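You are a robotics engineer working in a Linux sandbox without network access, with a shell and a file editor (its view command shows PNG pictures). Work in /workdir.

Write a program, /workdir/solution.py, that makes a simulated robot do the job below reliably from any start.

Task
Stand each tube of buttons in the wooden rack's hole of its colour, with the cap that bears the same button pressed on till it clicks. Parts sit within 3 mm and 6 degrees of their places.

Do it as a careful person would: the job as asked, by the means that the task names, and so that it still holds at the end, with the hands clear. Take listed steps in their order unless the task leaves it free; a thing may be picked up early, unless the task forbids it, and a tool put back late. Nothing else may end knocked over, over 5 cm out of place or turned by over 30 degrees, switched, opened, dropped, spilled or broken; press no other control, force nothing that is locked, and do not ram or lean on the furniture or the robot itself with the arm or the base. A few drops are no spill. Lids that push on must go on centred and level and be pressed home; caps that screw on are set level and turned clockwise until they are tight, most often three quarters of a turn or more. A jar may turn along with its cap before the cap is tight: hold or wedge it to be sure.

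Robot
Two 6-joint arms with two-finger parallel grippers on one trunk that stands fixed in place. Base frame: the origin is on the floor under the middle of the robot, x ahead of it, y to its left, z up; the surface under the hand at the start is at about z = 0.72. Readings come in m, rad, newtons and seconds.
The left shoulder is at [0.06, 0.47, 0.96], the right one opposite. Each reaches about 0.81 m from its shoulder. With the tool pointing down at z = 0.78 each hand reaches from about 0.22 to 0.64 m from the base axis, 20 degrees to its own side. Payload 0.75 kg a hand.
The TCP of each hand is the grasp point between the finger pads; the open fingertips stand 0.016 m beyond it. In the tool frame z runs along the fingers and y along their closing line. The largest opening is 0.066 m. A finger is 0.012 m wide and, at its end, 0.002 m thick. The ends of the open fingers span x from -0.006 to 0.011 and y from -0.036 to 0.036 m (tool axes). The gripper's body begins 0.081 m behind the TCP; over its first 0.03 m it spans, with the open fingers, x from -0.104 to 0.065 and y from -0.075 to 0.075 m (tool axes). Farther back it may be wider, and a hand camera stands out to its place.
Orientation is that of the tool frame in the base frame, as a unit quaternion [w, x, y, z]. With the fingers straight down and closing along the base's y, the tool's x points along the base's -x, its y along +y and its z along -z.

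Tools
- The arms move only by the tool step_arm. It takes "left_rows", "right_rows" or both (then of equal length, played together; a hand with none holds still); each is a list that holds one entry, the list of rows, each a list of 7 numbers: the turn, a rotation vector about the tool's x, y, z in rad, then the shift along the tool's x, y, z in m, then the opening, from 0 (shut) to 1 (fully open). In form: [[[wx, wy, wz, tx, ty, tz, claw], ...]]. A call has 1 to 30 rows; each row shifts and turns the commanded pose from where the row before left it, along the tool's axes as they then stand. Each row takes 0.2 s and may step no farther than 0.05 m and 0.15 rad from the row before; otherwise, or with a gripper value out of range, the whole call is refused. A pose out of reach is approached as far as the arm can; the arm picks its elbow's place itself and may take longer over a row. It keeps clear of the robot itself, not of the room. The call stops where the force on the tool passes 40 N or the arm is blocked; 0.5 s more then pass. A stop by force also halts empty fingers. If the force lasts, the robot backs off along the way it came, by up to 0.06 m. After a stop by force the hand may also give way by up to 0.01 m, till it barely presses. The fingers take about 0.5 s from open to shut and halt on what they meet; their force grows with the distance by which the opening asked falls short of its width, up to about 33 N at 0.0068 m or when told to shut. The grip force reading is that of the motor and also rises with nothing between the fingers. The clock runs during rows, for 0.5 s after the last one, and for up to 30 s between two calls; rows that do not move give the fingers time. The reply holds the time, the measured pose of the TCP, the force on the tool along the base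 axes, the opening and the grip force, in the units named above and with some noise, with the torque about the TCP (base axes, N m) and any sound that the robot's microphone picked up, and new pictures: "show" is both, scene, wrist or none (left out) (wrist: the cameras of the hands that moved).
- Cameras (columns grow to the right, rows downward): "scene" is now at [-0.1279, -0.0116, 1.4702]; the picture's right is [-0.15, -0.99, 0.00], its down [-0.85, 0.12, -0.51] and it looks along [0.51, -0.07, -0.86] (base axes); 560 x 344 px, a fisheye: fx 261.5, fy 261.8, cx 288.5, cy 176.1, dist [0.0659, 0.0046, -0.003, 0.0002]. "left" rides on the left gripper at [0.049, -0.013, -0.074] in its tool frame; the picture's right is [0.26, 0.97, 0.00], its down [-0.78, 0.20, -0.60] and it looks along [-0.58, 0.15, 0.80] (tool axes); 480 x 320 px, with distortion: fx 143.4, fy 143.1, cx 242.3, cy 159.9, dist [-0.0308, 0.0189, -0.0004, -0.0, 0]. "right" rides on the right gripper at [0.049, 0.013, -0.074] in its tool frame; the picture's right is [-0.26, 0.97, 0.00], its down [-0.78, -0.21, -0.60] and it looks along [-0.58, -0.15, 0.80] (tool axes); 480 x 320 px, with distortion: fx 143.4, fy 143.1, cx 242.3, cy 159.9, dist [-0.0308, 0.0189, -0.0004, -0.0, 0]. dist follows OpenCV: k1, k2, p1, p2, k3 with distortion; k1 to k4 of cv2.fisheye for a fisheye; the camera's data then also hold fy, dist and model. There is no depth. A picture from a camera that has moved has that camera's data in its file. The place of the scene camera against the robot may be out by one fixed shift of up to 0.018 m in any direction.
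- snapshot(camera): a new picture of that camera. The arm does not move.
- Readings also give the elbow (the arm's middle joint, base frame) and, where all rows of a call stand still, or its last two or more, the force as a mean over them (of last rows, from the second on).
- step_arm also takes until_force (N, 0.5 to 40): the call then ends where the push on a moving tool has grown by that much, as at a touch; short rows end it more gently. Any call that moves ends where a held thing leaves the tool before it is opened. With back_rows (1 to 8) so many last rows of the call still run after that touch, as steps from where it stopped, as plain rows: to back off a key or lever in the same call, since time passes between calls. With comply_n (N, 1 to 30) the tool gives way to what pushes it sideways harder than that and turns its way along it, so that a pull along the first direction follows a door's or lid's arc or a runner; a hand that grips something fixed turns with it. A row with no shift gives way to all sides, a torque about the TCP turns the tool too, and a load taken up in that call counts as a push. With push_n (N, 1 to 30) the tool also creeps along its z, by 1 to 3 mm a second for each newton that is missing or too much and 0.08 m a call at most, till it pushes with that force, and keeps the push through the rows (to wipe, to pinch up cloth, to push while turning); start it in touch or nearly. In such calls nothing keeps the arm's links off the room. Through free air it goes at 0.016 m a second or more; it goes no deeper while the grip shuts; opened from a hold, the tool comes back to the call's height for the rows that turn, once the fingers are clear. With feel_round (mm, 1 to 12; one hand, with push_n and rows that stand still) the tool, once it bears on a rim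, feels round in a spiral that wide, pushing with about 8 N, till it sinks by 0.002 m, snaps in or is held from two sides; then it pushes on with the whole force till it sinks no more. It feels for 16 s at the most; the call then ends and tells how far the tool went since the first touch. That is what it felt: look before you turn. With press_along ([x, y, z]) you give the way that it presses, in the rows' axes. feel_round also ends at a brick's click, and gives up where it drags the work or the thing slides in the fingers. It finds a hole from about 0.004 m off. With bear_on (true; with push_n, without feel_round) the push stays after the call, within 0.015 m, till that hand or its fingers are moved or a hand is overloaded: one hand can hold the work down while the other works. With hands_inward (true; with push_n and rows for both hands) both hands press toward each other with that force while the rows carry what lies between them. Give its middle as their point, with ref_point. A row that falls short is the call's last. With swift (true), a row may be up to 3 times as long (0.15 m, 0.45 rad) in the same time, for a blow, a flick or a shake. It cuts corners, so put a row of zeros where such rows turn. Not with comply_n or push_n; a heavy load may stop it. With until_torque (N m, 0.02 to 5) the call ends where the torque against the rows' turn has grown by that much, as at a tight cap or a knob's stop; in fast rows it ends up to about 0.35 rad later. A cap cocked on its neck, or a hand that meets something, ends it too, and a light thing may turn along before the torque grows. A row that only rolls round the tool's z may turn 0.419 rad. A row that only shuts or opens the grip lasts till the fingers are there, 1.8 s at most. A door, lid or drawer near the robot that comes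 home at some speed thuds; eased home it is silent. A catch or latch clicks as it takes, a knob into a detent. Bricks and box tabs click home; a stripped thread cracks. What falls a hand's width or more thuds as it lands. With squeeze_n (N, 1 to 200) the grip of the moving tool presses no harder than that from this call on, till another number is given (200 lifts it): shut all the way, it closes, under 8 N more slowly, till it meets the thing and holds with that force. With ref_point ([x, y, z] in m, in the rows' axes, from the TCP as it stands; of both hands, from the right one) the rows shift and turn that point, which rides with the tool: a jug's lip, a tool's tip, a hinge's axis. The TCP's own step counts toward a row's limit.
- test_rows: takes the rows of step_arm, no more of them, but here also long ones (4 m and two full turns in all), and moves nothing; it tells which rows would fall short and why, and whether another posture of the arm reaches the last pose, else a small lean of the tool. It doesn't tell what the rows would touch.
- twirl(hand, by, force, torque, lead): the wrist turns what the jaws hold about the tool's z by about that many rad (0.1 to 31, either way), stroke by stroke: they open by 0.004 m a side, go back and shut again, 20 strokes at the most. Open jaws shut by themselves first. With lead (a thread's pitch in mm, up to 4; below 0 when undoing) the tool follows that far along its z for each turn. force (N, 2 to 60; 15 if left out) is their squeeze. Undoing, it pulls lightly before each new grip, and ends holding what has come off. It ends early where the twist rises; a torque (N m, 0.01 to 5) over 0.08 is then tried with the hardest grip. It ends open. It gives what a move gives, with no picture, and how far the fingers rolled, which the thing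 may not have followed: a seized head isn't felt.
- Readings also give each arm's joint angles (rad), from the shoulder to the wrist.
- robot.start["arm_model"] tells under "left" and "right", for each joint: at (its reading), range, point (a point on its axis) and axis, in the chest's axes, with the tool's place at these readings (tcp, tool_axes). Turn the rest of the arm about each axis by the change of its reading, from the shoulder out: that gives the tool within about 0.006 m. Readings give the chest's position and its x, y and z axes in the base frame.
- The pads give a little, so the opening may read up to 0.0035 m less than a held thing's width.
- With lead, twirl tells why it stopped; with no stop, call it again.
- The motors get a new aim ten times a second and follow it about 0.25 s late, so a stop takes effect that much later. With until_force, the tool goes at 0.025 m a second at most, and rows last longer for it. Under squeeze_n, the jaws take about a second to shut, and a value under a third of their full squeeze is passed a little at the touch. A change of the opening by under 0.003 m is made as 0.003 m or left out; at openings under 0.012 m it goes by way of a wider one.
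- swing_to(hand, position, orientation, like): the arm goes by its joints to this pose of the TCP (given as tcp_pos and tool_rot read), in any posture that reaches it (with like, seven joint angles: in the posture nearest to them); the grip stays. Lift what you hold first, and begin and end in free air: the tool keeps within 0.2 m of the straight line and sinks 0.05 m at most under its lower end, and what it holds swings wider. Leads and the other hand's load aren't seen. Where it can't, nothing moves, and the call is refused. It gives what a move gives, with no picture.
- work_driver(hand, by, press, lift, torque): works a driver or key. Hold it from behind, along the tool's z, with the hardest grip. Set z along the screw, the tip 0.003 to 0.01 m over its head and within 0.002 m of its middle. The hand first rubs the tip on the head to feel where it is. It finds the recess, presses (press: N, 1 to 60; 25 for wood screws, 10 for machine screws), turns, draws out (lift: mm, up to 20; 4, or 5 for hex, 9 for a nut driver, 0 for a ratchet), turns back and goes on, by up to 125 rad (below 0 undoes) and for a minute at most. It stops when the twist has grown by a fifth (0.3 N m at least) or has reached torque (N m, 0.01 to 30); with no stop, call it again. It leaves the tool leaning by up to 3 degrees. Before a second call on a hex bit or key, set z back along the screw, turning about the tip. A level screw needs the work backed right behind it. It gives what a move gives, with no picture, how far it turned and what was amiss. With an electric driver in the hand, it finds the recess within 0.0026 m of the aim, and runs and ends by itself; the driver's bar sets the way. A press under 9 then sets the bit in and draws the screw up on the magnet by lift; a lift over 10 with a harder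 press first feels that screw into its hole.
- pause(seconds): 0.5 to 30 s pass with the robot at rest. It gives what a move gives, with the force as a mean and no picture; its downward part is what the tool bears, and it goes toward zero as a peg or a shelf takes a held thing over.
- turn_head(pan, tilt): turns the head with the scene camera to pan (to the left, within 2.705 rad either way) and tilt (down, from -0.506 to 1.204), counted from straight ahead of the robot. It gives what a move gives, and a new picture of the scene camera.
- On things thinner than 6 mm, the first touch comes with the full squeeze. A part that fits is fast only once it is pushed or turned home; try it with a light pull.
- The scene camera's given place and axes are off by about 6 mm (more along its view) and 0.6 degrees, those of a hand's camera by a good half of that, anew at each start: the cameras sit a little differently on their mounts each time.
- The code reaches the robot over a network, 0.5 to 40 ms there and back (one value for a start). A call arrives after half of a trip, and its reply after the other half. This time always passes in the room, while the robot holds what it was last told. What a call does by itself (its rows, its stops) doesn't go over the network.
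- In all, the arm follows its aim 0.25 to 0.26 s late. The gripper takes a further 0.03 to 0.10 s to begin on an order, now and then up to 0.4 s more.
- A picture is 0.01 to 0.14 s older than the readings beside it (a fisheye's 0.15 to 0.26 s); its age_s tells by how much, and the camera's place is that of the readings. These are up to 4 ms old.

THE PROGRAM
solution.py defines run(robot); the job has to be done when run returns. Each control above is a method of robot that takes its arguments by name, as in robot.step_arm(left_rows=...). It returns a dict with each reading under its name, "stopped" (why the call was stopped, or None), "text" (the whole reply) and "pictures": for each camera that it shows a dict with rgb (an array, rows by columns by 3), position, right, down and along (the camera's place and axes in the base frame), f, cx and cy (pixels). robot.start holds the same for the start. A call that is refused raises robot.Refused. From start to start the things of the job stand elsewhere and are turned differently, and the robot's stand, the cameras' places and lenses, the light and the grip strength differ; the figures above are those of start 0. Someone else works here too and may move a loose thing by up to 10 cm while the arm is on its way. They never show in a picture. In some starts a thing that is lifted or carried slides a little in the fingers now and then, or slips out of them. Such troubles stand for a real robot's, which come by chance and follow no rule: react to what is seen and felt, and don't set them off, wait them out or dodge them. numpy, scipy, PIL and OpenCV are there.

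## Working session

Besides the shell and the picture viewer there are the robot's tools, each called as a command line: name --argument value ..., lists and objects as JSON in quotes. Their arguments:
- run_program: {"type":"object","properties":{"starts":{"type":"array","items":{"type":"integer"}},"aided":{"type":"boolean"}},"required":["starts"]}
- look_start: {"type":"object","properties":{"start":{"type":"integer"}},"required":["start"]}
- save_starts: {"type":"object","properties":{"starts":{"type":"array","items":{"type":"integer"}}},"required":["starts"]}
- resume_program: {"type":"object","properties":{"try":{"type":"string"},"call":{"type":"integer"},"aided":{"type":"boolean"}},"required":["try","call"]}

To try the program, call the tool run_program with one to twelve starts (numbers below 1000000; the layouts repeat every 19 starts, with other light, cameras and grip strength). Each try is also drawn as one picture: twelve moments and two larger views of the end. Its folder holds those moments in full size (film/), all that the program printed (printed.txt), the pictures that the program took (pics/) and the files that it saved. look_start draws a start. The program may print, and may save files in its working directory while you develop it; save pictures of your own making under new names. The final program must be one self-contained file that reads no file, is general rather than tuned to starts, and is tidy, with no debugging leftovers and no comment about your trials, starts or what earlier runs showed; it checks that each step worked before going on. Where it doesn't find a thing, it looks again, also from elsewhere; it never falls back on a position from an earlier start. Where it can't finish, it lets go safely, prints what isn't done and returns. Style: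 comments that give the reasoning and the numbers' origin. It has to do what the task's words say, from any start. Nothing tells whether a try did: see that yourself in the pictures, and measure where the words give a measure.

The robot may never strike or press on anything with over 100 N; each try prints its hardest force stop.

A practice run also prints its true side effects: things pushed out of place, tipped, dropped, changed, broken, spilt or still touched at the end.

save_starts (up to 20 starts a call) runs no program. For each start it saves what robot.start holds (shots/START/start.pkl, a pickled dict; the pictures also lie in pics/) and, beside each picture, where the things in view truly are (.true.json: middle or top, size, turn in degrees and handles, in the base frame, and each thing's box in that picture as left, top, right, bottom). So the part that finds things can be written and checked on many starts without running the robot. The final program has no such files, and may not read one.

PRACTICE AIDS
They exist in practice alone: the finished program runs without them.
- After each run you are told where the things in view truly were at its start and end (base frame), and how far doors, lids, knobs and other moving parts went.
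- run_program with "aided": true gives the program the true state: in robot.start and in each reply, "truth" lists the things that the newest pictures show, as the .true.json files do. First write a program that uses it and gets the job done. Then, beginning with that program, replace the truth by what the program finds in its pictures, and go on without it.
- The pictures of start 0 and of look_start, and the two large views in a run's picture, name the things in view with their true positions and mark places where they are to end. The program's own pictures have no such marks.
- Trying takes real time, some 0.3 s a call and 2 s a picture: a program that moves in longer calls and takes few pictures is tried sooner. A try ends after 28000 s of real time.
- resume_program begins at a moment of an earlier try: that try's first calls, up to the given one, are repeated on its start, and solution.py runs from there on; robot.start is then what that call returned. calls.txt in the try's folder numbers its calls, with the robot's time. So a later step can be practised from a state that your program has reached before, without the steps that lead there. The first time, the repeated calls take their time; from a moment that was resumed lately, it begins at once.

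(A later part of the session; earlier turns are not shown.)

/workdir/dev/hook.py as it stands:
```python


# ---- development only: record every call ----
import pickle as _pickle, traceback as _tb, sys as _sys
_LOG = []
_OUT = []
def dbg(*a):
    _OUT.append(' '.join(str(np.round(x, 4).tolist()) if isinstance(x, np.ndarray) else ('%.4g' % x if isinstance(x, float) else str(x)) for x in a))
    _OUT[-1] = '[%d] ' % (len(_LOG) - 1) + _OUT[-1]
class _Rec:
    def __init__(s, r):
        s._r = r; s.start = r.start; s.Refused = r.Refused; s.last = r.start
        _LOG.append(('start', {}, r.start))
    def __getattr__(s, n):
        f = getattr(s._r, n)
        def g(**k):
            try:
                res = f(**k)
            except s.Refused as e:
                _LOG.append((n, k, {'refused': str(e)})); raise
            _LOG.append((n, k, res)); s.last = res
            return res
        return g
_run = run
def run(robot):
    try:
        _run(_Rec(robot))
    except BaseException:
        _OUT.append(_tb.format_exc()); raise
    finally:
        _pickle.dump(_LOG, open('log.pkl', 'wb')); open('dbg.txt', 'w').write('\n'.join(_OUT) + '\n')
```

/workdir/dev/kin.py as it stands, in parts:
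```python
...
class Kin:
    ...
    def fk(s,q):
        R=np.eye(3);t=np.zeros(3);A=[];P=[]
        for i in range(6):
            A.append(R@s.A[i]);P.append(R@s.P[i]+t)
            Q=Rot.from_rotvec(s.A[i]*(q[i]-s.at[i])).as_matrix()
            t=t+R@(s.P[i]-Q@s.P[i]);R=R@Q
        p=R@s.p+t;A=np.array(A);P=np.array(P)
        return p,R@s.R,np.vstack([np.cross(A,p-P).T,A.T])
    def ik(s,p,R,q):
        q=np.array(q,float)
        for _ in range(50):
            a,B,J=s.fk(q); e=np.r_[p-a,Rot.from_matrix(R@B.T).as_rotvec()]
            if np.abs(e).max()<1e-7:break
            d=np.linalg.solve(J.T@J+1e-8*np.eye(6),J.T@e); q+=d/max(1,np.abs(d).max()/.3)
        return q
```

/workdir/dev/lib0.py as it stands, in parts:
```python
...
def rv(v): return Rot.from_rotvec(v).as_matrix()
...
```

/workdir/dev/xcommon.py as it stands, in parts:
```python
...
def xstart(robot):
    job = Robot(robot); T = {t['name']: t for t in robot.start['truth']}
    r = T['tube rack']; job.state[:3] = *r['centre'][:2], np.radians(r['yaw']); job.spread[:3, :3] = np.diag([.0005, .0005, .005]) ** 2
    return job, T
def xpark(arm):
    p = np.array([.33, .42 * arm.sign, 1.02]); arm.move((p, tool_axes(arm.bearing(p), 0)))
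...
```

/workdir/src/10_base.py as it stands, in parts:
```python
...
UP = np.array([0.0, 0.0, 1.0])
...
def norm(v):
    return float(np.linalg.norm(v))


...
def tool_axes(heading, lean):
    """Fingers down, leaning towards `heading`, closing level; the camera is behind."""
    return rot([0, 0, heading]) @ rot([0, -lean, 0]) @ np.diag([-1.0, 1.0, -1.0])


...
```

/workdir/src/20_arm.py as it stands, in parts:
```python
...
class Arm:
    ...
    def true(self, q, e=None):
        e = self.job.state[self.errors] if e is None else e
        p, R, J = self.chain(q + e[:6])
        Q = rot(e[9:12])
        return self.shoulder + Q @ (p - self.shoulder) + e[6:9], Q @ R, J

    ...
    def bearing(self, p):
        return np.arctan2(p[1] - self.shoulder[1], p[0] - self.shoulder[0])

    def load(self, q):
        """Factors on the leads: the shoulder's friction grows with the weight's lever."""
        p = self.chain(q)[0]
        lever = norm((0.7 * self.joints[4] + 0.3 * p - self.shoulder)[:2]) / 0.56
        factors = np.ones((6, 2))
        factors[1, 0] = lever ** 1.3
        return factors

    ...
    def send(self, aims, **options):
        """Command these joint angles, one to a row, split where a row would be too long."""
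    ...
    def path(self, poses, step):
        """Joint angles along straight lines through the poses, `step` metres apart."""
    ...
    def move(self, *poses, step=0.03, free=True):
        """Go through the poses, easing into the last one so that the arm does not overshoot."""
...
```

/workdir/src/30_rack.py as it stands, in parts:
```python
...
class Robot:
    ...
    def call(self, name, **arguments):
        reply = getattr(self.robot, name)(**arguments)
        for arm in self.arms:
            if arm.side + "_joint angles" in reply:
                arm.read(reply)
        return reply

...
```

View /workdir/view/b1.png

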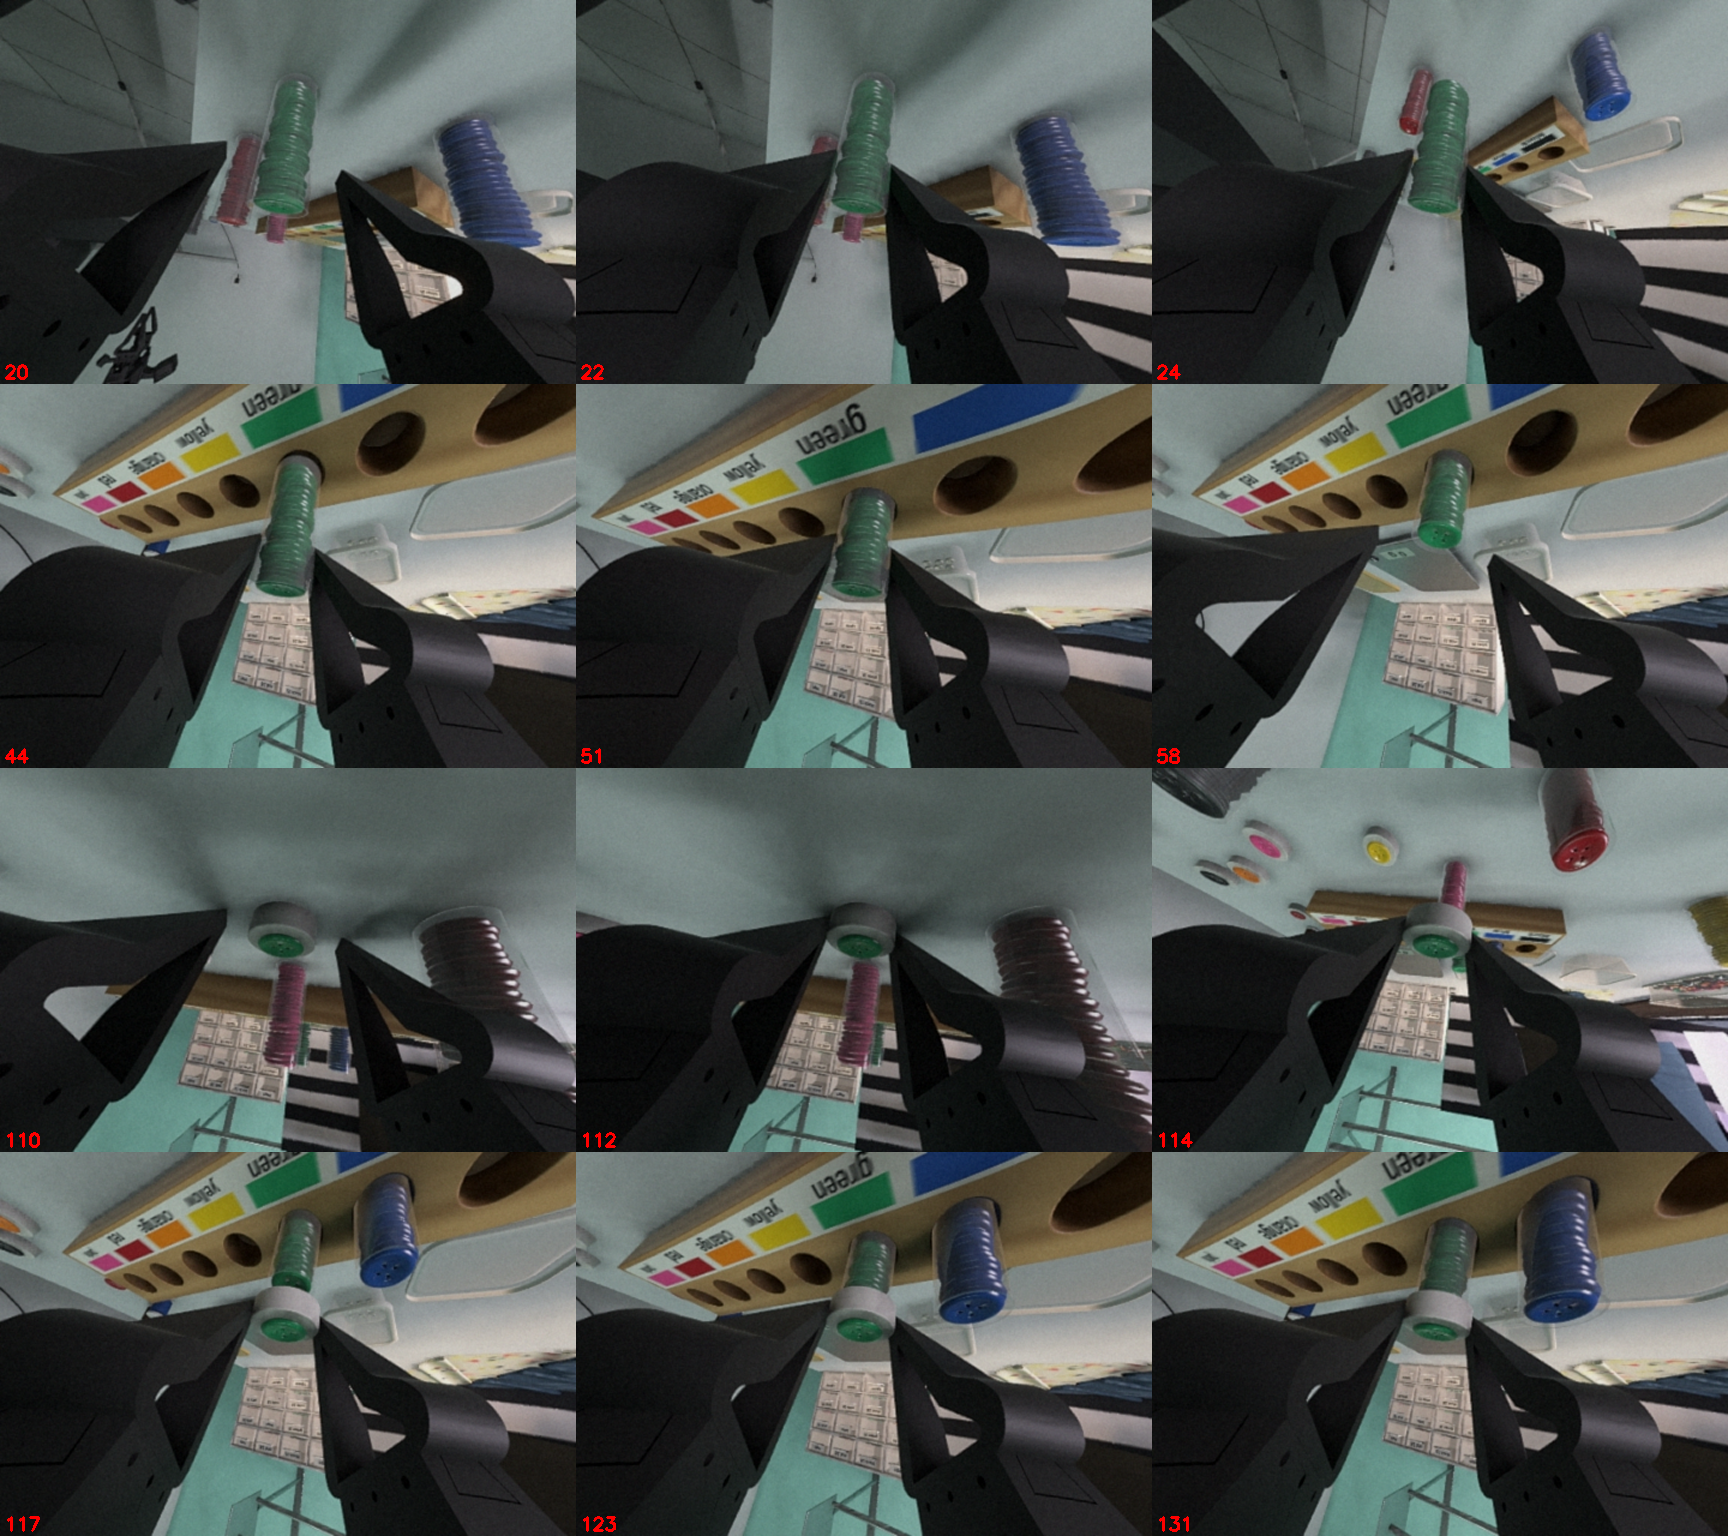

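View /workdir/runs/007_start0/film.png

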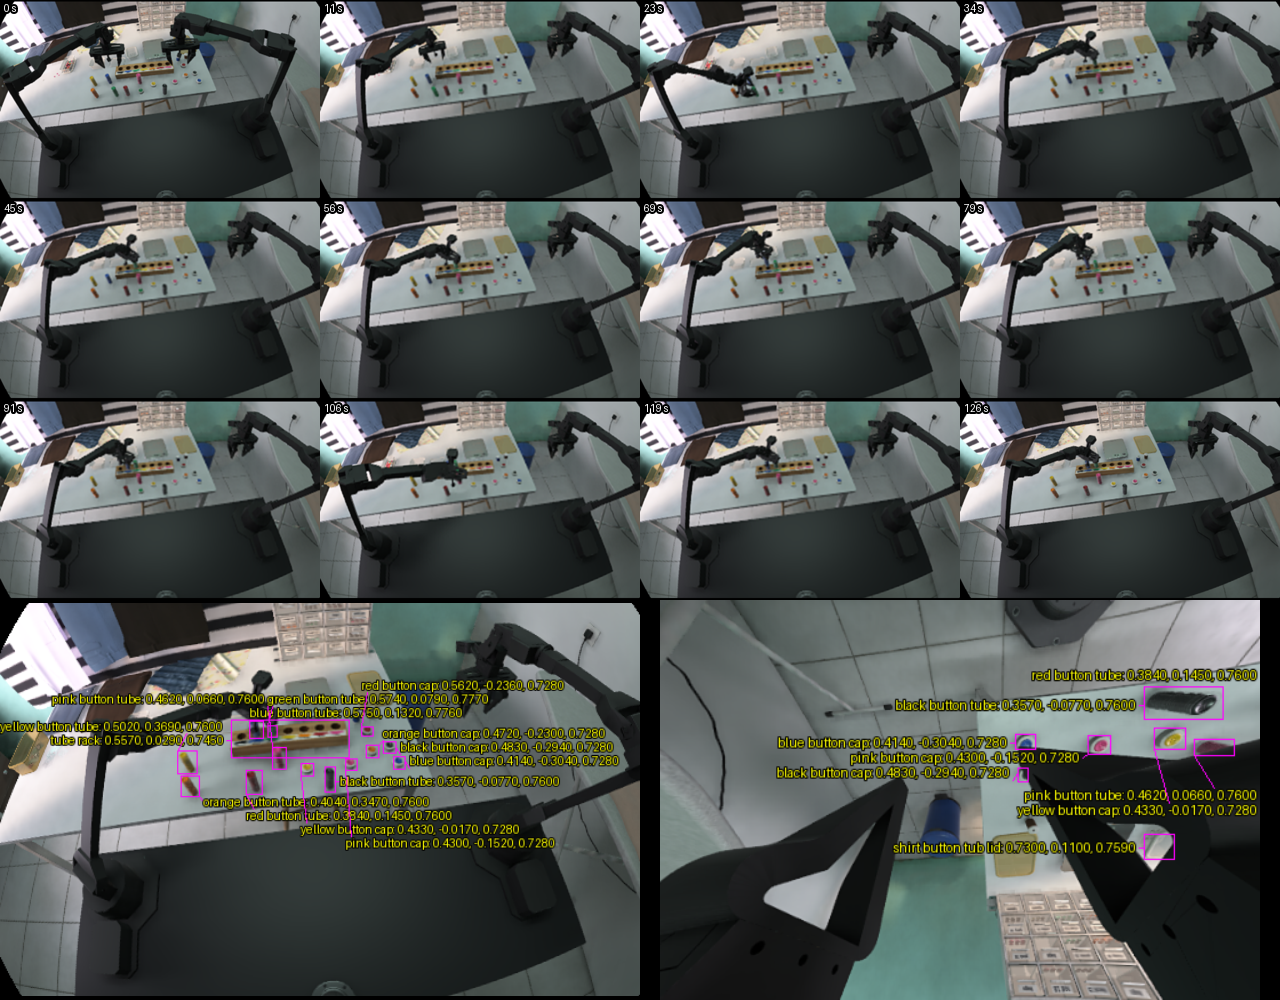

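```bash
cd /workdir; cat dev/a14.py; python3 dev/a14.py runs/007_start0 left 24 52 | cut -c1-220; python3 dev/a14.py runs/007_start0 left 73 94 | cut -c1-220;  python3 dev/a14.py runs/007_start0 left 117 132 | cut -c1-220
```

```text
import sys,pickle; sys.path.insert(0,'dev')
from lib0 import *; from kin import Kin
np.set_printoptions(precision=1,suppress=True,linewidth=250,floatmode='fixed')
L=pickle.load(open(sys.argv[1]+'/log.pkl','rb')); h=sys.argv[2]; K=Kin(L[0][2],h); p,R=K.p.copy(),K.R.copy(); qp=K.at
for i,(n,k,r) in enumerate(L):
    if n=='step_arm' and h+'_rows' in k:
        for row in k[h+'_rows'][0]: p=p+R@row[3:6]; R=R@rv(row[:3])
        q=np.array(r[h+'_joint angles'])[K.k]; qc=K.ik(p,R,q)
        if int(sys.argv[3])<=i<=int(sys.argv[4]): print(i,len(k[h+'_rows'][0]),'t',r['time_s'],'dq',np.int32((q-qp)*1e3),'e',np.int32(np.round((qc-q)*1e3)),'dp',(r[h+'_tcp_pos']-p)*1e3,'F',r[h+'_ft_force'],r[h+'_torque'],r['stopped'] or '')
        qp=q
25 13 t 31.9 dq [ 182  621 -931 -712   44 1318] e [  2   8   8   3 -14  -2] dp [1.6 0.9 6.2] F [-2.9, 2.3, 3.9] [0.32, 0.28, -0.09] 
26 1 t 32.6 dq [ 0  2  0  7 -7 -2] e [  2 -40   8  -2 -11   0] dp [ -1.8   2.9 -23.2] F [12.4, -8.1, -6.4] [-0.03, -0.19, 0.03] 
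27 1 t 33.4 dq [ 0 -7  0 -5  7  0] e [  2 -39   8  -5  -4   0] dp [ -1.0   2.2 -21.8] F [15.2, -11.1, -6.6] [-0.24, -0.22, 0.07] 
28 1 t 34.1 dq [ 0 -2  1  5  0  0] e [  2 -37   7  -2 -15   0] dp [ -2.5   3.1 -22.0] F [14.2, -10.0, -4.8] [0.21, 0.23, -0.05] 
29 1 t 34.9 dq [  0   2   6  -8 -16   2] e [ 2 11  1 -3 -5 -2] dp [1.5 0.3 7.8] F [0.2, 0.9, 2.8] [0.02, 0.14, -0.02] 
30 1 t 35.6 dq [ 0  2  0 -2  7  2] e [  2   9 -10   6   1  -5] dp [-0.1  2.3  1.9] F [-19.2, 14.2, 1.0] [-0.15, -0.3, 0.02] 
31 1 t 36.5 dq [  1   3 -16   2  14   1] e [ 1  6 -5  6 -2 -7] dp [-0.3  1.3  1.7] F [-18.4, 13.2, 1.0] [-0.09, -0.22, -0.04] 
32 1 t 37.3 dq [-1  0  2  5 -7 -4] e [ -2 -38  15   1 -14  -2] dp [ -1.9  -0.0 -20.0] F [19.7, -15.4, -3.5] [0.26, 0.25, -0.01] 
33 1 t 38.0 dq [ 0 -1  6 -7 -2  0] e [ -2 -42  17  -2 -15  -2] dp [ -2.2  -0.0 -21.5] F [20.8, -15.5, -5.2] [0.15, 0.32, 0.0] 
35 4 t 39.6 dq [  0  29  12   8 -49   6] e [ 0  8 10 -1 -7  0] dp [ 2.1 -1.9  7.6] F [4.3, -2.6, 5.3] [0.27, 0.31, -0.08] 
36 1 t 40.3 dq [ 0  0  2 -6  9 -5] e [  0 -35   8  -7  -2   5] dp [ -1.9   0.7 -19.6] F [17.9, -13.0, -4.7] [-0.03, 0.1, 0.07] 
37 1 t 41.0 dq [ 0  0  1 -2 -3  8] e [  0 -35   7   5 -14  -3] dp [ -3.1   3.0 -21.2] F [5.2, -3.5, -6.1] [0.11, 0.1, -0.03] 
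38 1 t 41.8 dq [  0   0   0   5 -14  -1] e [  0 -35   7   3  -6 -10] dp [ -2.2   2.1 -20.3] F [18.6, -13.4, -5.2] [0.19, 0.34, -0.04] 
39 1 t 42.5 dq [ 0 -1  0 -9  8 -5] e [  0 -34   7   0   1  -4] dp [ -1.4   1.4 -19.7] F [9.8, -6.2, -6.7] [-0.18, -0.2, 0.06] 
40 1 t 43.3 dq [ 0  0  0  0  0 -1] e [  0 -34   7   9   1  -3] dp [ -1.0   2.1 -19.5] F [14.6, -9.8, -5.0] [-0.03, -0.09, 0.02] 
41 1 t 44.0 dq [ 0  0  0 19  9 -6] e [  0 -34   7  -3  -8   4] dp [ -3.2   1.3 -20.0] F [1.4, -0.3, -6.3] [-0.15, -0.3, 0.01] 
42 1 t 44.8 dq [  0   0   0 -12  -5   2] e [  0 -34   7  -5 -13   1] dp [ -3.7   2.0 -20.3] F [8.8, -6.4, -5.3] [0.13, 0.27, -0.02] 
43 1 t 45.5 dq [ 0  0  0  9 -2 -8] e [  0 -34   7  -6 -15  10] dp [ -4.1   1.9 -20.2] F [9.0, -7.2, -5.3] [0.26, 0.3, -0.02] 
45 1 t 46.4 dq [ 0 -2  0 -6  0 11] e [  0 -32   7  -9 -16  11] dp [ -4.0   1.7 -19.8] F [-1.5, 0.9, -4.7] [0.04, 0.12, 0.0] 
46 3 t 47.6 dq [  0  21   4  -2 -23   6] e [ 0  5 10  0 -6  0] dp [ 2.0 -1.5  7.1] F [1.9, -1.9, 4.9] [0.16, 0.36, -0.03] 
48 4 t 49.0 dq [  1  20   8   2 -30  -2] e [ 0 10  6  3 -6 -9] dp [ 2.5 -1.1  8.6] F [4.4, -3.2, 5.3] [0.26, 0.28, -0.08] 
50 4 t 50.4 dq [  0  21   0   2 -28  -1] e [ 0 16  0  1 -8 -8] dp [ 1.7 -0.9 10.5] F [-8.4, 5.6, 8.8] [0.44, 0.47, -0.03] 
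52 4 t 51.8 dq [ 0  1 -2 -4 -9  0] e [  1  32   2   2 -16  -8] dp [ 2.5 -1.8 18.9] F [-20.0, 15.4, 17.5] [0.39, 0.64, -0.06] 
74 4 t 73.1 dq [  2  23  21   2 -49   5] e [ -4   5  19   2 -10   5] dp [ 1.8 -3.1  7.9] F [5.2, -4.2, 4.8] [0.26, 0.26, -0.08] 
75 1 t 73.9 dq [-4  2 14  6 -4  2] e [ -2 -44  12  -4  -5   3] dp [ -3.1   0.1 -22.5] F [17.0, -10.9, -5.7] [-0.07, -0.22, -0.02] 
76 1 t 74.7 dq [  0  -9 -14  -6  12   4] e [  5 -41   2  -6  -6  -1] dp [ -3.6   3.8 -24.1] F [-4.0, 3.5, -8.1] [-0.21, -0.24, 0.05] 
77 1 t 75.5 dq [  2   2  19  -1 -16  -2] e [ 3  8  2 -5  1  1] dp [2.0 0.0 5.9] F [7.1, -5.4, 4.3] [0.13, 0.35, -0.07] 
78 1 t 76.2 dq [  0   3 -10   0  13   0] e [ 3  5 -4 -5 -5  1] dp [-0.6  1.3  1.9] F [-24.4, 16.0, -0.5] [-0.24, -0.26, 0.04] 
79 1 t 77.0 dq [  0   4  -7  -1 -13   2] e [ 3  1  3 -3 -2 -1] dp [1.0 0.6 1.5] F [8.5, -5.9, 2.5] [0.26, 0.25, -0.02] 
80 1 t 77.7 dq [ 0 -5 14  1  9 -6] e [  3 -39   5  -5   1   5] dp [ -2.4   2.6 -21.7] F [28.3, -16.4, -2.9] [0.23, 0.25, -0.03] 
81 1 t 78.4 dq [ 0 -4 -5  0 -6  0] e [  3 -35  -8  -5  -3   5] dp [ -5.4   4.3 -24.7] F [-3.2, 2.1, -6.4] [0.23, 0.28, -0.05] 
82 1 t 79.2 dq [  2   2 -14  -1  10   0] e [ 1  8  2 -3 -3  5] dp [0.9 0.2 5.4] F [-10.8, 7.2, 1.9] [0.11, 0.16, -0.01] 
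84 1 t 80.0 dq [ 0  5  7  4 -2  4] e [ -4   3  19  -1 -13   1] dp [ 1.2 -3.5  7.7] F [5.4, -5.1, 5.2] [0.21, 0.18, -0.07] 
85 1 t 80.9 dq [-2 -2 12 -3 -8  2] e [ -3 -40  11  -7  -4  -1] dp [ -4.0  -0.4 -22.0] F [27.8, -17.1, -4.1] [0.15, 0.32, -0.01] 
86 1 t 81.6 dq [ -2  -3 -12   5  12   1] e [ -1 -40  -2  -1  -5  -2] dp [ -5.5   1.9 -24.8] F [-4.3, 2.4, -8.0] [-0.1, -0.32, 0.08] 
87 1 t 82.4 dq [  0  -4  12  -4 -14 -12] e [ -1 -36   9  -3  -5  -3] dp [ -3.3   0.0 -19.8] F [11.7, -7.9, -4.8] [-0.05, -0.08, 0.03] 
88 1 t 83.2 dq [ 2  6 -7  2 10  0] e [-3  6 -7  2 -2 -3] dp [-1.8 -0.2  1.9] F [-25.2, 15.0, 0.2] [-0.12, -0.32, 0.0] 
89 1 t 84.0 dq [ 0  3 -7  4 -8 -1] e [-3  3  0 -2 -4 -1] dp [-1.1 -1.3  1.9] F [-2.0, 0.8, 2.6] [0.16, 0.3, 0.02] 
90 1 t 84.7 dq [-2  0  5 -6  8  0] e [ -1 -42  14  -4  -2  -1] dp [ -2.3  -0.8 -21.1] F [24.6, -15.9, -5.0] [-0.19, -0.24, 0.02] 
91 1 t 85.5 dq [ 0 -5  2  2  2  0] e [ -1 -41  12   2  -4  -1] dp [ -2.4   0.9 -20.9] F [27.4, -17.6, -4.5] [0.17, 0.11, -0.05] 
92 3 t 86.6 dq [  0  14   7   2 -25   4] e [  1   7  15  -4 -10   7] dp [ 2.2 -2.1  8.7] F [7.6, -3.9, 4.8] [0.22, 0.22, -0.06] 
94 4 t 88.0 dq [  0  27   2  -4 -25   4] e [  1  -1  26  -4 -18   2] dp [ 3.0 -2.2  7.6] F [6.3, -3.2, 4.6] [0.07, 0.32, -0.03] 
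118 4 t 111.1 dq [  4  26   9 -11 -35  16] e [  1   7  11   0 -10  -6] dp [ 2.8 -0.5  7.9] F [1.0, -0.7, 5.3] [0.18, 0.34, -0.04] 
120 2 t 112.1 dq [  0   2   0   2 -11  -5] e [  0  14  13   2 -11  -7] dp [ 3.1 -1.7 12.0] F [-6.2, 4.5, 7.3] [0.18, 0.2, -0.02] 
122 4 t 113.5 dq [  0  10   7   3 -21  -2] e [ 0 15  7 -3 -2 -5] dp [ 3.0 -1.8 11.2] F [1.8, -1.9, 7.1] [0.21, 0.38, 0.02] 
124 4 t 114.9 dq [ 0  2  0 -2 -7 -2] e [ 0 23  4 -2 -7  1] dp [ 2.6 -1.9 15.2] F [-10.8, 8.3, 10.2] [0.19, 0.43, -0.02] 
126 6 t 116.7 dq [  0   4  -1   3 -12  -5] e [ 0 30 13 -4 -8  4] dp [ 5.8 -3.9 23.7] F [-0.2, 1.1, 15.6] [0.48, 0.5, -0.1] 
128 9 t 119.1 dq [  0   3   0   0 -23   2] e [ 0 45 13 -4 -5  6] dp [ 8.2 -5.5 32.8] F [-5.1, 3.2, 20.8] [0.48, 0.49, -0.06] 
130 12 t 122.1 dq [ -2   4   1  -1 -16   9] e [ 2 60 13 -2 -8 -5] dp [10.0 -6.4 41.8] F [-13.2, 10.5, 25.1] [0.34, 0.56, -0.08] 
132 15 t 125.9 dq [ -5   2  -1  10 -23  -2] e [  9  76  14 -11  -1  -9] dp [16.2 -5.5 54.0] F [-4.2, 2.2, 3.4] [-0.11, -0.03, -0.02] stopped in row 15 (left hand): the force on the tool passed its limit at 40 N (the read
```

```bash
cd /workdir; python3 - <<'E'
import pickle,json,glob,numpy as np
np.set_printoptions(precision=3,suppress=True,linewidth=200)
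s=pickle.load(open('shots/0/start.pkl','rb'))
for k,v in s['arm_model']['left'].items(): print(k,np.array(v).tolist())
for i in range(19):
    T={}
    for f in glob.glob(f'shots/{i}/pics/*.true.json'):
        d=json.load(open(f)); d=d if isinstance(d,list) else d.get('things',d)
        for t in d: T[t['name']]=t
    items={n:t for n,t in T.items() if n.endswith(('button tube','button cap'))}
    other={n:t for n,t in T.items() if n not in items and n!='tube rack' and 'centre' in t}
    if i==0:
        for n,t in other.items(): print(n,t['centre'],t.get('size'))
    out=[]
    for n,t in items.items():
        for m,o in other.items():
            if 'size' not in o: continue
            a=np.radians(o.get('yaw',0)); d=np.array(t['centre'][:2])-o['centre'][:2]; l=np.abs([d[0]*np.cos(a)+d[1]*np.sin(a),-d[0]*np.sin(a)+d[1]*np.cos(a)])-np.array(o['size'][:2])/2
            out.append((round(float(np.linalg.norm(np.maximum(l,0))),3),n.replace(' button',''),m))
    print(i,sorted(out)[:3])
E
```

```text
at [0.74962, 0.30055, 0.0, 1.41459, 0.00035, 1.4399, 0.74805]
range [[-3.05433, 3.05433], [-1.81514, 1.22173], [0.0, 0.0], [0.03491, 3.10669], [-3.05433, 3.05433], [-1.8326, 2.19911], [-3.05433, 3.05433]]
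point [[0.06, 0.47, -0.0481], [0.06, 0.47, 0.0], [0.06, 0.47, 0.0], [0.1666, 0.3707, 0.2689], [0.3115, 0.2359, 0.2402], [0.384, 0.1685, 0.2258], [0.3829, 0.1694, 0.121]]
axis [[0.0, 0.0, -1.0], [0.6813, 0.732, 0.0], [0.0, 0.0, 0.0], [0.6813, 0.732, 0.0], [-0.7244, 0.6742, 0.1438], [0.6813, 0.732, -0.0004], [0.01, -0.0088, 0.9999]]
slides [False, False, False, False, False, False, False]
tcp [0.382, 0.1702, 0.026]
tool_axes [[-1.0, 0.0006, 0.0092], [0.0007, 1.0, 0.0088], [-0.0092, 0.0088, -0.9999]]
thread spool [0.62, -0.21, 0.741] [0.028, 0.028, 0.043]
0 [(0.046, 'red cap', 'thread spool'), (0.134, 'orange cap', 'thread spool'), (0.142, 'black cap', 'thread spool')]
1 [(0.079, 'red cap', 'thread spool'), (0.081, 'green cap', 'thread spool'), (0.12, 'blue cap', 'thread spool')]
2 [(0.087, 'green tube', 'sorting tub'), (0.139, 'orange tube', 'sorting tub'), (0.194, 'red tube', 'sorting tub')]
3 [(0.057, 'orange tube', 'sorting tub lid'), (0.175, 'black tube', 'sorting tub lid'), (0.189, 'pink tube', 'sorting tub lid')]
4 [(0.124, 'orange cap', 'thread spool'), (0.148, 'black cap', 'thread spool'), (0.168, 'blue cap', 'thread spool')]
5 [(0.075, 'red cap', 'thread spool'), (0.112, 'green cap', 'thread spool'), (0.141, 'pink cap', 'thread spool')]
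6 [(0.048, 'green cap', 'thread spool'), (0.127, 'black cap', 'thread spool'), (0.16, 'blue cap', 'thread spool')]
7 [(0.088, 'orange cap', 'thread spool'), (0.126, 'black cap', 'thread spool'), (0.137, 'red cap', 'thread spool')]
8 [(0.048, 'green cap', 'thread spool'), (0.12, 'pink cap', 'thread spool'), (0.121, 'orange cap', 'thread spool')]
9 [(0.084, 'green tube', 'sorting tub lid'), (0.099, 'orange tube', 'sorting tub lid'), (0.172, 'red tube', 'sorting tub lid')]
10 [(0.086, 'yellow cap', 'thread spool'), (0.122, 'black cap', 'thread spool'), (0.15, 'red cap', 'thread spool')]
11 [(0.167, 'blue tube', 'sorting tub lid'), (0.188, 'green tube', 'sorting tub lid'), (0.188, 'orange tube', 'sorting tub lid')]
12 [(0.055, 'pink cap', 'thread spool'), (0.127, 'yellow cap', 'thread spool'), (0.133, 'blue cap', 'thread spool')]
13 [(0.053, 'green cap', 'thread spool'), (0.136, 'red cap', 'thread spool'), (0.149, 'pink cap', 'thread spool')]
14 [(0.051, 'red cap', 'thread spool'), (0.158, 'green cap', 'thread spool'), (0.159, 'orange cap', 'thread spool')]
15 [(0.065, 'green cap', 'thread spool'), (0.108, 'red cap', 'thread spool'), (0.176, 'blue cap', 'thread spool')]
16 [(0.056, 'orange cap', 'thread spool'), (0.086, 'green cap', 'thread spool'), (0.156, 'red cap', 'thread spool')]
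17 [(0.054, 'orange cap', 'thread spool'), (0.165, 'green cap', 'thread spool'), (0.165, 'red cap', 'thread spool')]
18 [(0.058, 'orange cap', 'thread spool'), (0.11, 'red cap', 'thread spool'), (0.143, 'pink cap', 'thread spool')]
```

```bash
cd /workdir; cat dev/kin.py; cat > dev/a15.py <<'E'
import sys,pickle; sys.path.insert(0,'dev')
from lib0 import *; from kin import Kin
np.set_printoptions(precision=2,suppress=True,linewidth=250,floatmode='fixed',formatter={'float':lambda x:'%6.2f'%x,'int':lambda x:'%4d'%x})
L=pickle.load(open(sys.argv[1]+'/log.pkl','rb')); h=sys.argv[2]; K=Kin(L[0][2],h); p,R=K.p.copy(),K.R.copy(); qp=K.at
for i,(n,k,r) in enumerate(L):
    if n=='step_arm' and h+'_rows' in k:
        for row in k[h+'_rows'][0]: p=p+R@row[3:6]; R=R@rv(row[:3])
        q=np.array(r[h+'_joint angles'])[K.k]; qc=K.ik(p,R,q)
        p0,R0=K.fk(q)[:2]; J=np.array([np.r_[(K.fk(q+e)[0]-p0),Rotation.from_matrix(K.fk(q+e)[1]@R0.T).as_rotvec()]/1e-6 for e in np.eye(6)*1e-6]).T
        F=np.array(r[h+'_ft_force']); T=np.array(r[h+'_torque'])
        W=p0-.2*R0[:,2]
        tau=-J.T@np.r_[F,T]; tw=-J.T@np.r_[F,np.cross(W-p0,F)]
        if int(sys.argv[3])<=i<=int(sys.argv[4]): print(i,'q',q[[2,4]],'dq',np.int32((q-qp)*1e3),'e',np.int32(np.round((qc-q)*1e3)),'tau',tau,'tw',tw[:3])
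        qp=q
E
sed -i '1s/^/from scipy.spatial.transform import Rotation\n/' dev/a15.py; python3 dev/a15.py runs/007_start0 left 25 52;  python3 dev/a15.py runs/007_start0 left 73 99
```

```text
import numpy as np
from scipy.spatial.transform import Rotation as Rot
class Kin:
    def __init__(s,start,h):
        m=start['arm_model'][h]; k=[0,1,3,4,5,6]; s.k=k
        s.c=np.array(start['chest position'])
        s.at=np.array(m['at'])[k]; s.P=np.array(m['point'])[k]+s.c; s.A=np.array(m['axis'])[k]
        s.A/=np.linalg.norm(s.A,axis=1)[:,None]
        s.p=np.array(m['tcp'])+s.c; s.R=Rot.from_matrix(np.array(m['tool_axes']).T).as_matrix()
        s.range=np.array(m['range'])[k]
    def fk(s,q):
        R=np.eye(3);t=np.zeros(3);A=[];P=[]
        for i in range(6):
            A.append(R@s.A[i]);P.append(R@s.P[i]+t)
            Q=Rot.from_rotvec(s.A[i]*(q[i]-s.at[i])).as_matrix()
            t=t+R@(s.P[i]-Q@s.P[i]);R=R@Q
        p=R@s.p+t;A=np.array(A);P=np.array(P)
        return p,R@s.R,np.vstack([np.cross(A,p-P).T,A.T])
    def ik(s,p,R,q):
        q=np.array(q,float)
        for _ in range(50):
            a,B,J=s.fk(q); e=np.r_[p-a,Rot.from_matrix(R@B.T).as_rotvec()]
            if np.abs(e).max()<1e-7:break
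            d=np.linalg.solve(J.T@J+1e-8*np.eye(6),J.T@e); q+=d/max(1,np.abs(d).max()/.3)
        return q
25 q [  1.18   0.64] dq [ 182  621 -931 -712   44 1318] e [   2    8    8    3  -14   -2] tau [ -0.03   1.68   0.06   0.11  -0.63   0.10] tw [  0.09   2.31   0.68]
26 q [  1.18   0.63] dq [   0    2    0    7   -7   -2] e [   2  -40    8   -2  -11    0] tau [  0.66  -2.36   1.83   0.16   2.01   0.03] tw [  0.38  -4.34  -0.15]
27 q [  1.18   0.64] dq [   0   -7    0   -5    7    0] e [   2  -39    8   -5   -4    0] tau [  0.24  -1.99   2.98  -0.10   2.80  -0.08] tw [ -0.04  -4.78   0.20]
28 q [  1.18   0.64] dq [   0   -2    1    5    0    0] e [   2  -37    7   -2  -15    0] tau [  0.31  -1.63   2.64   0.06   2.11   0.04] tw [  0.12  -3.74   0.54]
29 q [  1.19   0.62] dq [   0    2    6   -8  -16    2] e [   2   11    1   -3   -5   -2] tau [  0.51   1.62   0.86   0.02   0.12  -0.03] tw [  0.45   1.50   0.74]
30 q [  1.19   0.63] dq [   0    2    0   -2    7    2] e [   2    9  -10    6    1   -5] tau [ -0.09  -1.50  -5.96   0.16  -3.59   0.03] tw [  0.12   2.09  -2.37]
31 q [  1.17   0.64] dq [   1    3  -16    2   14    1] e [   1    6   -5    6   -2   -7] tau [ -0.37  -1.41  -5.63   0.13  -3.49   0.08] tw [ -0.07   2.07  -2.15]
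32 q [  1.18   0.64] dq [  -1    0    2    5   -7   -4] e [  -2  -38   15    1  -14   -2] tau [ -0.30  -0.07   5.19  -0.11   3.47   0.02] tw [ -0.48  -3.54   1.72]
33 q [  1.18   0.64] dq [   0   -1    6   -7   -2    0] e [  -2  -42   17   -2  -15   -2] tau [  0.06  -0.99   4.86  -0.15   3.48  -0.05] tw [ -0.18  -4.47   1.39]
35 q [  1.19   0.59] dq [   0   29   12    8  -49    6] e [   0    8   10   -1   -7    0] tau [  0.24   3.57   3.06   0.04   1.00   0.06] tw [  0.22   2.57   2.06]
36 q [  1.20   0.59] dq [   0    0    2   -6    9   -5] e [   0  -35    8   -7   -2    5] tau [  0.28  -0.35   4.57  -0.16   3.19  -0.11] tw [ -0.01  -3.53   1.40]
37 q [  1.20   0.59] dq [   0    0    1   -2   -3    8] e [   0  -35    7    5  -14   -3] tau [  0.17  -3.26  -0.65   0.09   0.27   0.03] tw [  0.11  -3.52  -0.91]
38 q [  1.20   0.58] dq [   0    0    0    5  -14   -1] e [   0  -35    7    3   -6  -10] tau [  0.24  -0.94   4.25  -0.07   2.89  -0.01] tw [  0.03  -3.82   1.37]
39 q [  1.20   0.59] dq [   0   -1    0   -9    8   -5] e [   0  -34    7    0    1   -4] tau [  0.64  -2.60   1.06   0.04   1.51  -0.05] tw [  0.39  -4.09  -0.43]
40 q [  1.20   0.59] dq [   0    0    0    0    0   -1] e [   0  -34    7    9    1   -3] tau [  0.59  -0.97   3.27   0.06   2.52   0.00] tw [  0.33  -3.47   0.76]
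41 q [  1.20   0.59] dq [   0    0    0   19    9   -6] e [   0  -34    7   -3   -8    4] tau [  0.39  -3.51  -1.69   0.17  -0.10   0.04] tw [  0.31  -3.40  -1.57]
42 q [  1.20   0.59] dq [   0    0    0  -12   -5    2] e [   0  -34    7   -5  -13    1] tau [  0.08  -2.35   0.84  -0.04   0.97  -0.03] tw [ -0.01  -3.32  -0.13]
43 q [  1.20   0.59] dq [   0    0    0    9   -2   -8] e [   0  -34    7   -6  -15   10] tau [ -0.24  -2.38   0.92  -0.02   0.97   0.01] tw [ -0.29  -3.35  -0.05]
45 q [  1.20   0.59] dq [   0   -2    0   -6    0   11] e [   0  -32    7   -9  -16   11] tau [ -0.11  -3.32  -2.42   0.00  -0.92  -0.03] tw [ -0.08  -2.40  -1.50]
46 q [  1.20   0.56] dq [   0   21    4   -2  -23    6] e [   0    5   10    0   -6    0] tau [ -0.27   3.09   2.26  -0.16   0.57  -0.04] tw [ -0.22   2.50   1.67]
48 q [  1.21   0.53] dq [   1   20    8    2  -30   -2] e [   0   10    6    3   -6   -9] tau [ -0.03   3.79   3.26   0.01   1.10   0.07] tw [ -0.00   2.68   2.16]
50 q [  1.21   0.51] dq [   0   21    0    2  -28   -1] e [   0   16    0    1   -8   -8] tau [ -0.38   3.40  -0.47   0.02  -1.38   0.04] tw [ -0.21   4.77   0.90]
52 q [  1.21   0.50] dq [   0    1   -2   -4   -9    0] e [   1   32    2    2  -16   -8] tau [  0.17   6.54  -1.94   0.01  -3.02  -0.02] tw [  0.38   9.55   1.07]
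74 q [  0.88   1.13] dq [   2   23   21    2  -49    5] e [  -4    5   19    2  -10    5] tau [ -0.47   3.38   2.98  -0.14   1.13   0.07] tw [ -0.45   2.24   1.83]
75 q [  0.89   1.13] dq [  -4    2   14    6   -4    2] e [  -2  -44   12   -4   -5    3] tau [  0.13  -0.67   3.65   0.02   3.93   0.05] tw [ -0.17  -4.59  -0.27]
76 q [  0.88   1.14] dq [   0   -9  -14   -6   12    4] e [   5  -41    2   -6   -6   -1] tau [  0.50  -5.24  -3.76   0.24  -1.05  -0.04] tw [  0.49  -4.18  -2.70]
77 q [  0.90   1.12] dq [   2    2   19   -1  -16   -2] e [   3    8    2   -5    1    1] tau [ -0.44   3.36   3.41  -0.30   1.54   0.02] tw [ -0.47   1.81   1.86]
78 q [  0.89   1.14] dq [   0    3  -10    0   13    0] e [   3    5   -4   -5   -5    1] tau [  0.00  -3.57  -7.44   0.16  -5.37  -0.02] tw [  0.39   1.79  -2.08]
79 q [  0.88   1.12] dq [   0    4   -7   -1  -13    2] e [   3    1    3   -3   -2   -1] tau [ -0.18   2.45   3.18  -0.07   1.77   0.01] tw [ -0.29   0.68   1.41]
80 q [  0.89   1.13] dq [   0   -5   14    1    9   -6] e [   3  -39    5   -5    1    5] tau [  1.11   2.00   7.30   0.18   5.94   0.02] tw [  0.59  -3.92   1.37]
81 q [  0.89   1.13] dq [   0   -4   -5    0   -6    0] e [   3  -35   -8   -5   -3    5] tau [ -0.05  -4.72  -3.51   0.18  -1.39   0.03] tw [  0.05  -3.34  -2.12]
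82 q [  0.87   1.14] dq [   2    2  -14   -1   10    0] e [   1    8    2   -3   -3    5] tau [  0.02  -0.56  -2.87   0.09  -2.63  -0.00] tw [  0.21   2.07  -0.24]
84 q [  0.88   1.14] dq [   0    5    7    4   -2    4] e [  -4    3   19   -1  -13    1] tau [ -0.84   3.80   3.37  -0.28   1.36   0.06] tw [ -0.83   2.42   2.00]
85 q [  0.89   1.13] dq [  -2   -2   12   -3   -8    2] e [  -3  -40   11   -7   -4   -1] tau [  0.61   1.26   6.86  -0.06   5.85  -0.03] tw [  0.10  -4.57   1.03]
86 q [  0.88   1.14] dq [  -2   -3  -12    5   12    1] e [  -1  -40   -2   -1   -5   -2] tau [ -0.14  -5.14  -3.64   0.17  -0.97  -0.03] tw [ -0.13  -4.16  -2.66]
87 q [  0.89   1.13] dq [   0   -4   12   -4  -14  -12] e [  -1  -36    9   -3   -5   -3] tau [ -0.08  -1.12   2.15  -0.08   2.63  -0.02] tw [ -0.31  -3.74  -0.47]
88 q [  0.89   1.14] dq [   2    6   -7    2   10    0] e [  -3    6   -7    2   -2   -3] tau [ -0.83  -3.15  -7.24   0.06  -5.39   0.04] tw [ -0.33   2.22  -1.87]
89 q [  0.88   1.13] dq [   0    3   -7    4   -8   -1] e [  -3    3    0   -2   -4   -1] tau [ -0.25   0.99  -0.01  -0.13  -0.64  -0.05] tw [ -0.21   1.63   0.62]
90 q [  0.88   1.14] dq [  -2    0    5   -6    8    0] e [  -1  -42   14   -4   -2   -1] tau [  0.15   0.90   6.27  -0.16   5.81  -0.00] tw [ -0.31  -4.90   0.48]
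91 q [  0.89   1.14] dq [   0   -5    2    2    2    0] e [  -1  -41   12    2   -4   -1] tau [  0.16   1.05   6.78  -0.04   5.98   0.05] tw [ -0.29  -4.92   0.81]
92 q [  0.89   1.11] dq [   0   14    7    2  -25    4] e [   1    7   15   -4  -10    7] tau [  0.50   3.74   3.57   0.10   1.57   0.05] tw [  0.39   2.18   2.01]
94 q [  0.89   1.09] dq [   0   27    2   -4  -25    4] e [   1   -1   26   -4  -18    2] tau [  0.44   3.54   3.15  -0.09   1.26  -0.02] tw [  0.34   2.28   1.89]
96 q [  0.91   1.05] dq [   2    8   19    0  -40   -7] e [   3   13   16    3   -9   -2] tau [  0.74  10.55   9.04   0.12   3.53   0.07] tw [  0.49   7.03   5.52]
98 q [  0.92   1.04] dq [   0   -1    2    2   -4    4] e [   0   28   18    1  -22    4] tau [ -0.13  12.43   7.72  -0.03   1.41   0.08] tw [ -0.15  11.01   6.30]
```

```bash
cd /workdir; cat > dev/e6.py <<'E'


def run(robot):
    job, T = xstart(robot); L, Rt = job.arms
    xpark(Rt)
    p = np.array([.55, .12, .90]); R = tool_axes(L.bearing(p), .4)
    L.move((p + .03 * UP, R)); L.move((p, R), step=.008)
    for i in range(8): L.send([L.aim])
    for i in range(3): L.send([L.aim] * 4)
    for i in range(3): job.call('pause', seconds=1)
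    for j, d, n in ((4, .001, 14), (4, -.001, 14), (2, .001, 14), (0, .0007, 10), (3, .002, 10)):
        for i in range(n): L.send([L.aim + np.eye(6)[j] * d])
E
cat > dev/mk.sh <<'E'
#!/bin/sh
cd /workdir; cat src/10_base.py src/20_arm.py src/30_rack.py dev/xcommon.py dev/$1.py dev/hook.py > solution.py; python3 -m py_compile solution.py
E
chmod +x dev/mk.sh; dev/mk.sh e6
```

```text
(no output)
```

run_program --starts '[0]' --aided true

```text
start 0: the program ran to its end; ended at 68 s after 79 calls; force stops 0; side effects: none; picture: runs/008_start0/film.png
truly, at the start (base frame, m): tube rack middle [0.555, 0.03, 0.742], turned -92.0 degrees; black button tube middle [0.357, -0.077, 0.76], turned -72.0 degrees; blue button tube middle [0.5, 0.263, 0.76], turned -12.0 degrees; green button tube middle [0.392, 0.215, 0.76], turned 117.0 degrees; yellow button tube middle [0.502, 0.369, 0.76], turned 13.0 degrees; orange button tube middle [0.404, 0.347, 0.76], turned 119.0 degrees; red button tube middle [0.384, 0.145, 0.76], turned -68.0 degrees; pink button tube middle [0.462, 0.066, 0.76], turned -122.0 degrees; black button cap middle [0.483, -0.294, 0.728], turned -72.0 degrees; blue button cap middle [0.414, -0.304, 0.728], turned 63.0 degrees; green button cap middle [0.395, 0.065, 0.728], turned -45.0 degrees; yellow button cap middle [0.433, -0.017, 0.728], turned 105.0 degrees; orange button cap middle [0.472, -0.23, 0.728], turned -162.0 degrees; red button cap middle [0.562, -0.236, 0.728], turned 6.0 degrees; pink button cap middle [0.43, -0.152, 0.728], turned 45.0 degrees; thread spool middle [0.62, -0.21, 0.741], turned -90.0 degrees
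truly, at the end (base frame, m): tube rack middle [0.555, 0.03, 0.742], turned -92.0 degrees; black button tube middle [0.357, -0.077, 0.76], turned -72.0 degrees; blue button tube middle [0.5, 0.263, 0.76], turned -12.0 degrees; green button tube middle [0.392, 0.215, 0.76], turned 117.0 degrees; yellow button tube middle [0.502, 0.369, 0.76], turned 13.0 degrees; orange button tube middle [0.404, 0.347, 0.76], turned 119.0 degrees; red button tube middle [0.384, 0.145, 0.76], turned -68.0 degrees; pink button tube middle [0.462, 0.066, 0.76], turned -122.0 degrees; black button cap middle [0.483, -0.294, 0.728], turned -72.0 degrees; blue button cap middle [0.414, -0.304, 0.728], turned 63.0 degrees; green button cap middle [0.395, 0.065, 0.728], turned -45.0 degrees; yellow button cap middle [0.433, -0.017, 0.728], turned 105.0 degrees; orange button cap middle [0.472, -0.23, 0.728], turned -162.0 degrees; red button cap middle [0.562, -0.236, 0.728], turned 6.0 degrees; pink button cap middle [0.43, -0.152, 0.728], turned 45.0 degrees; shirt button tub lid middle [0.73, 0.11, 0.759], turned -82.0 degrees
```

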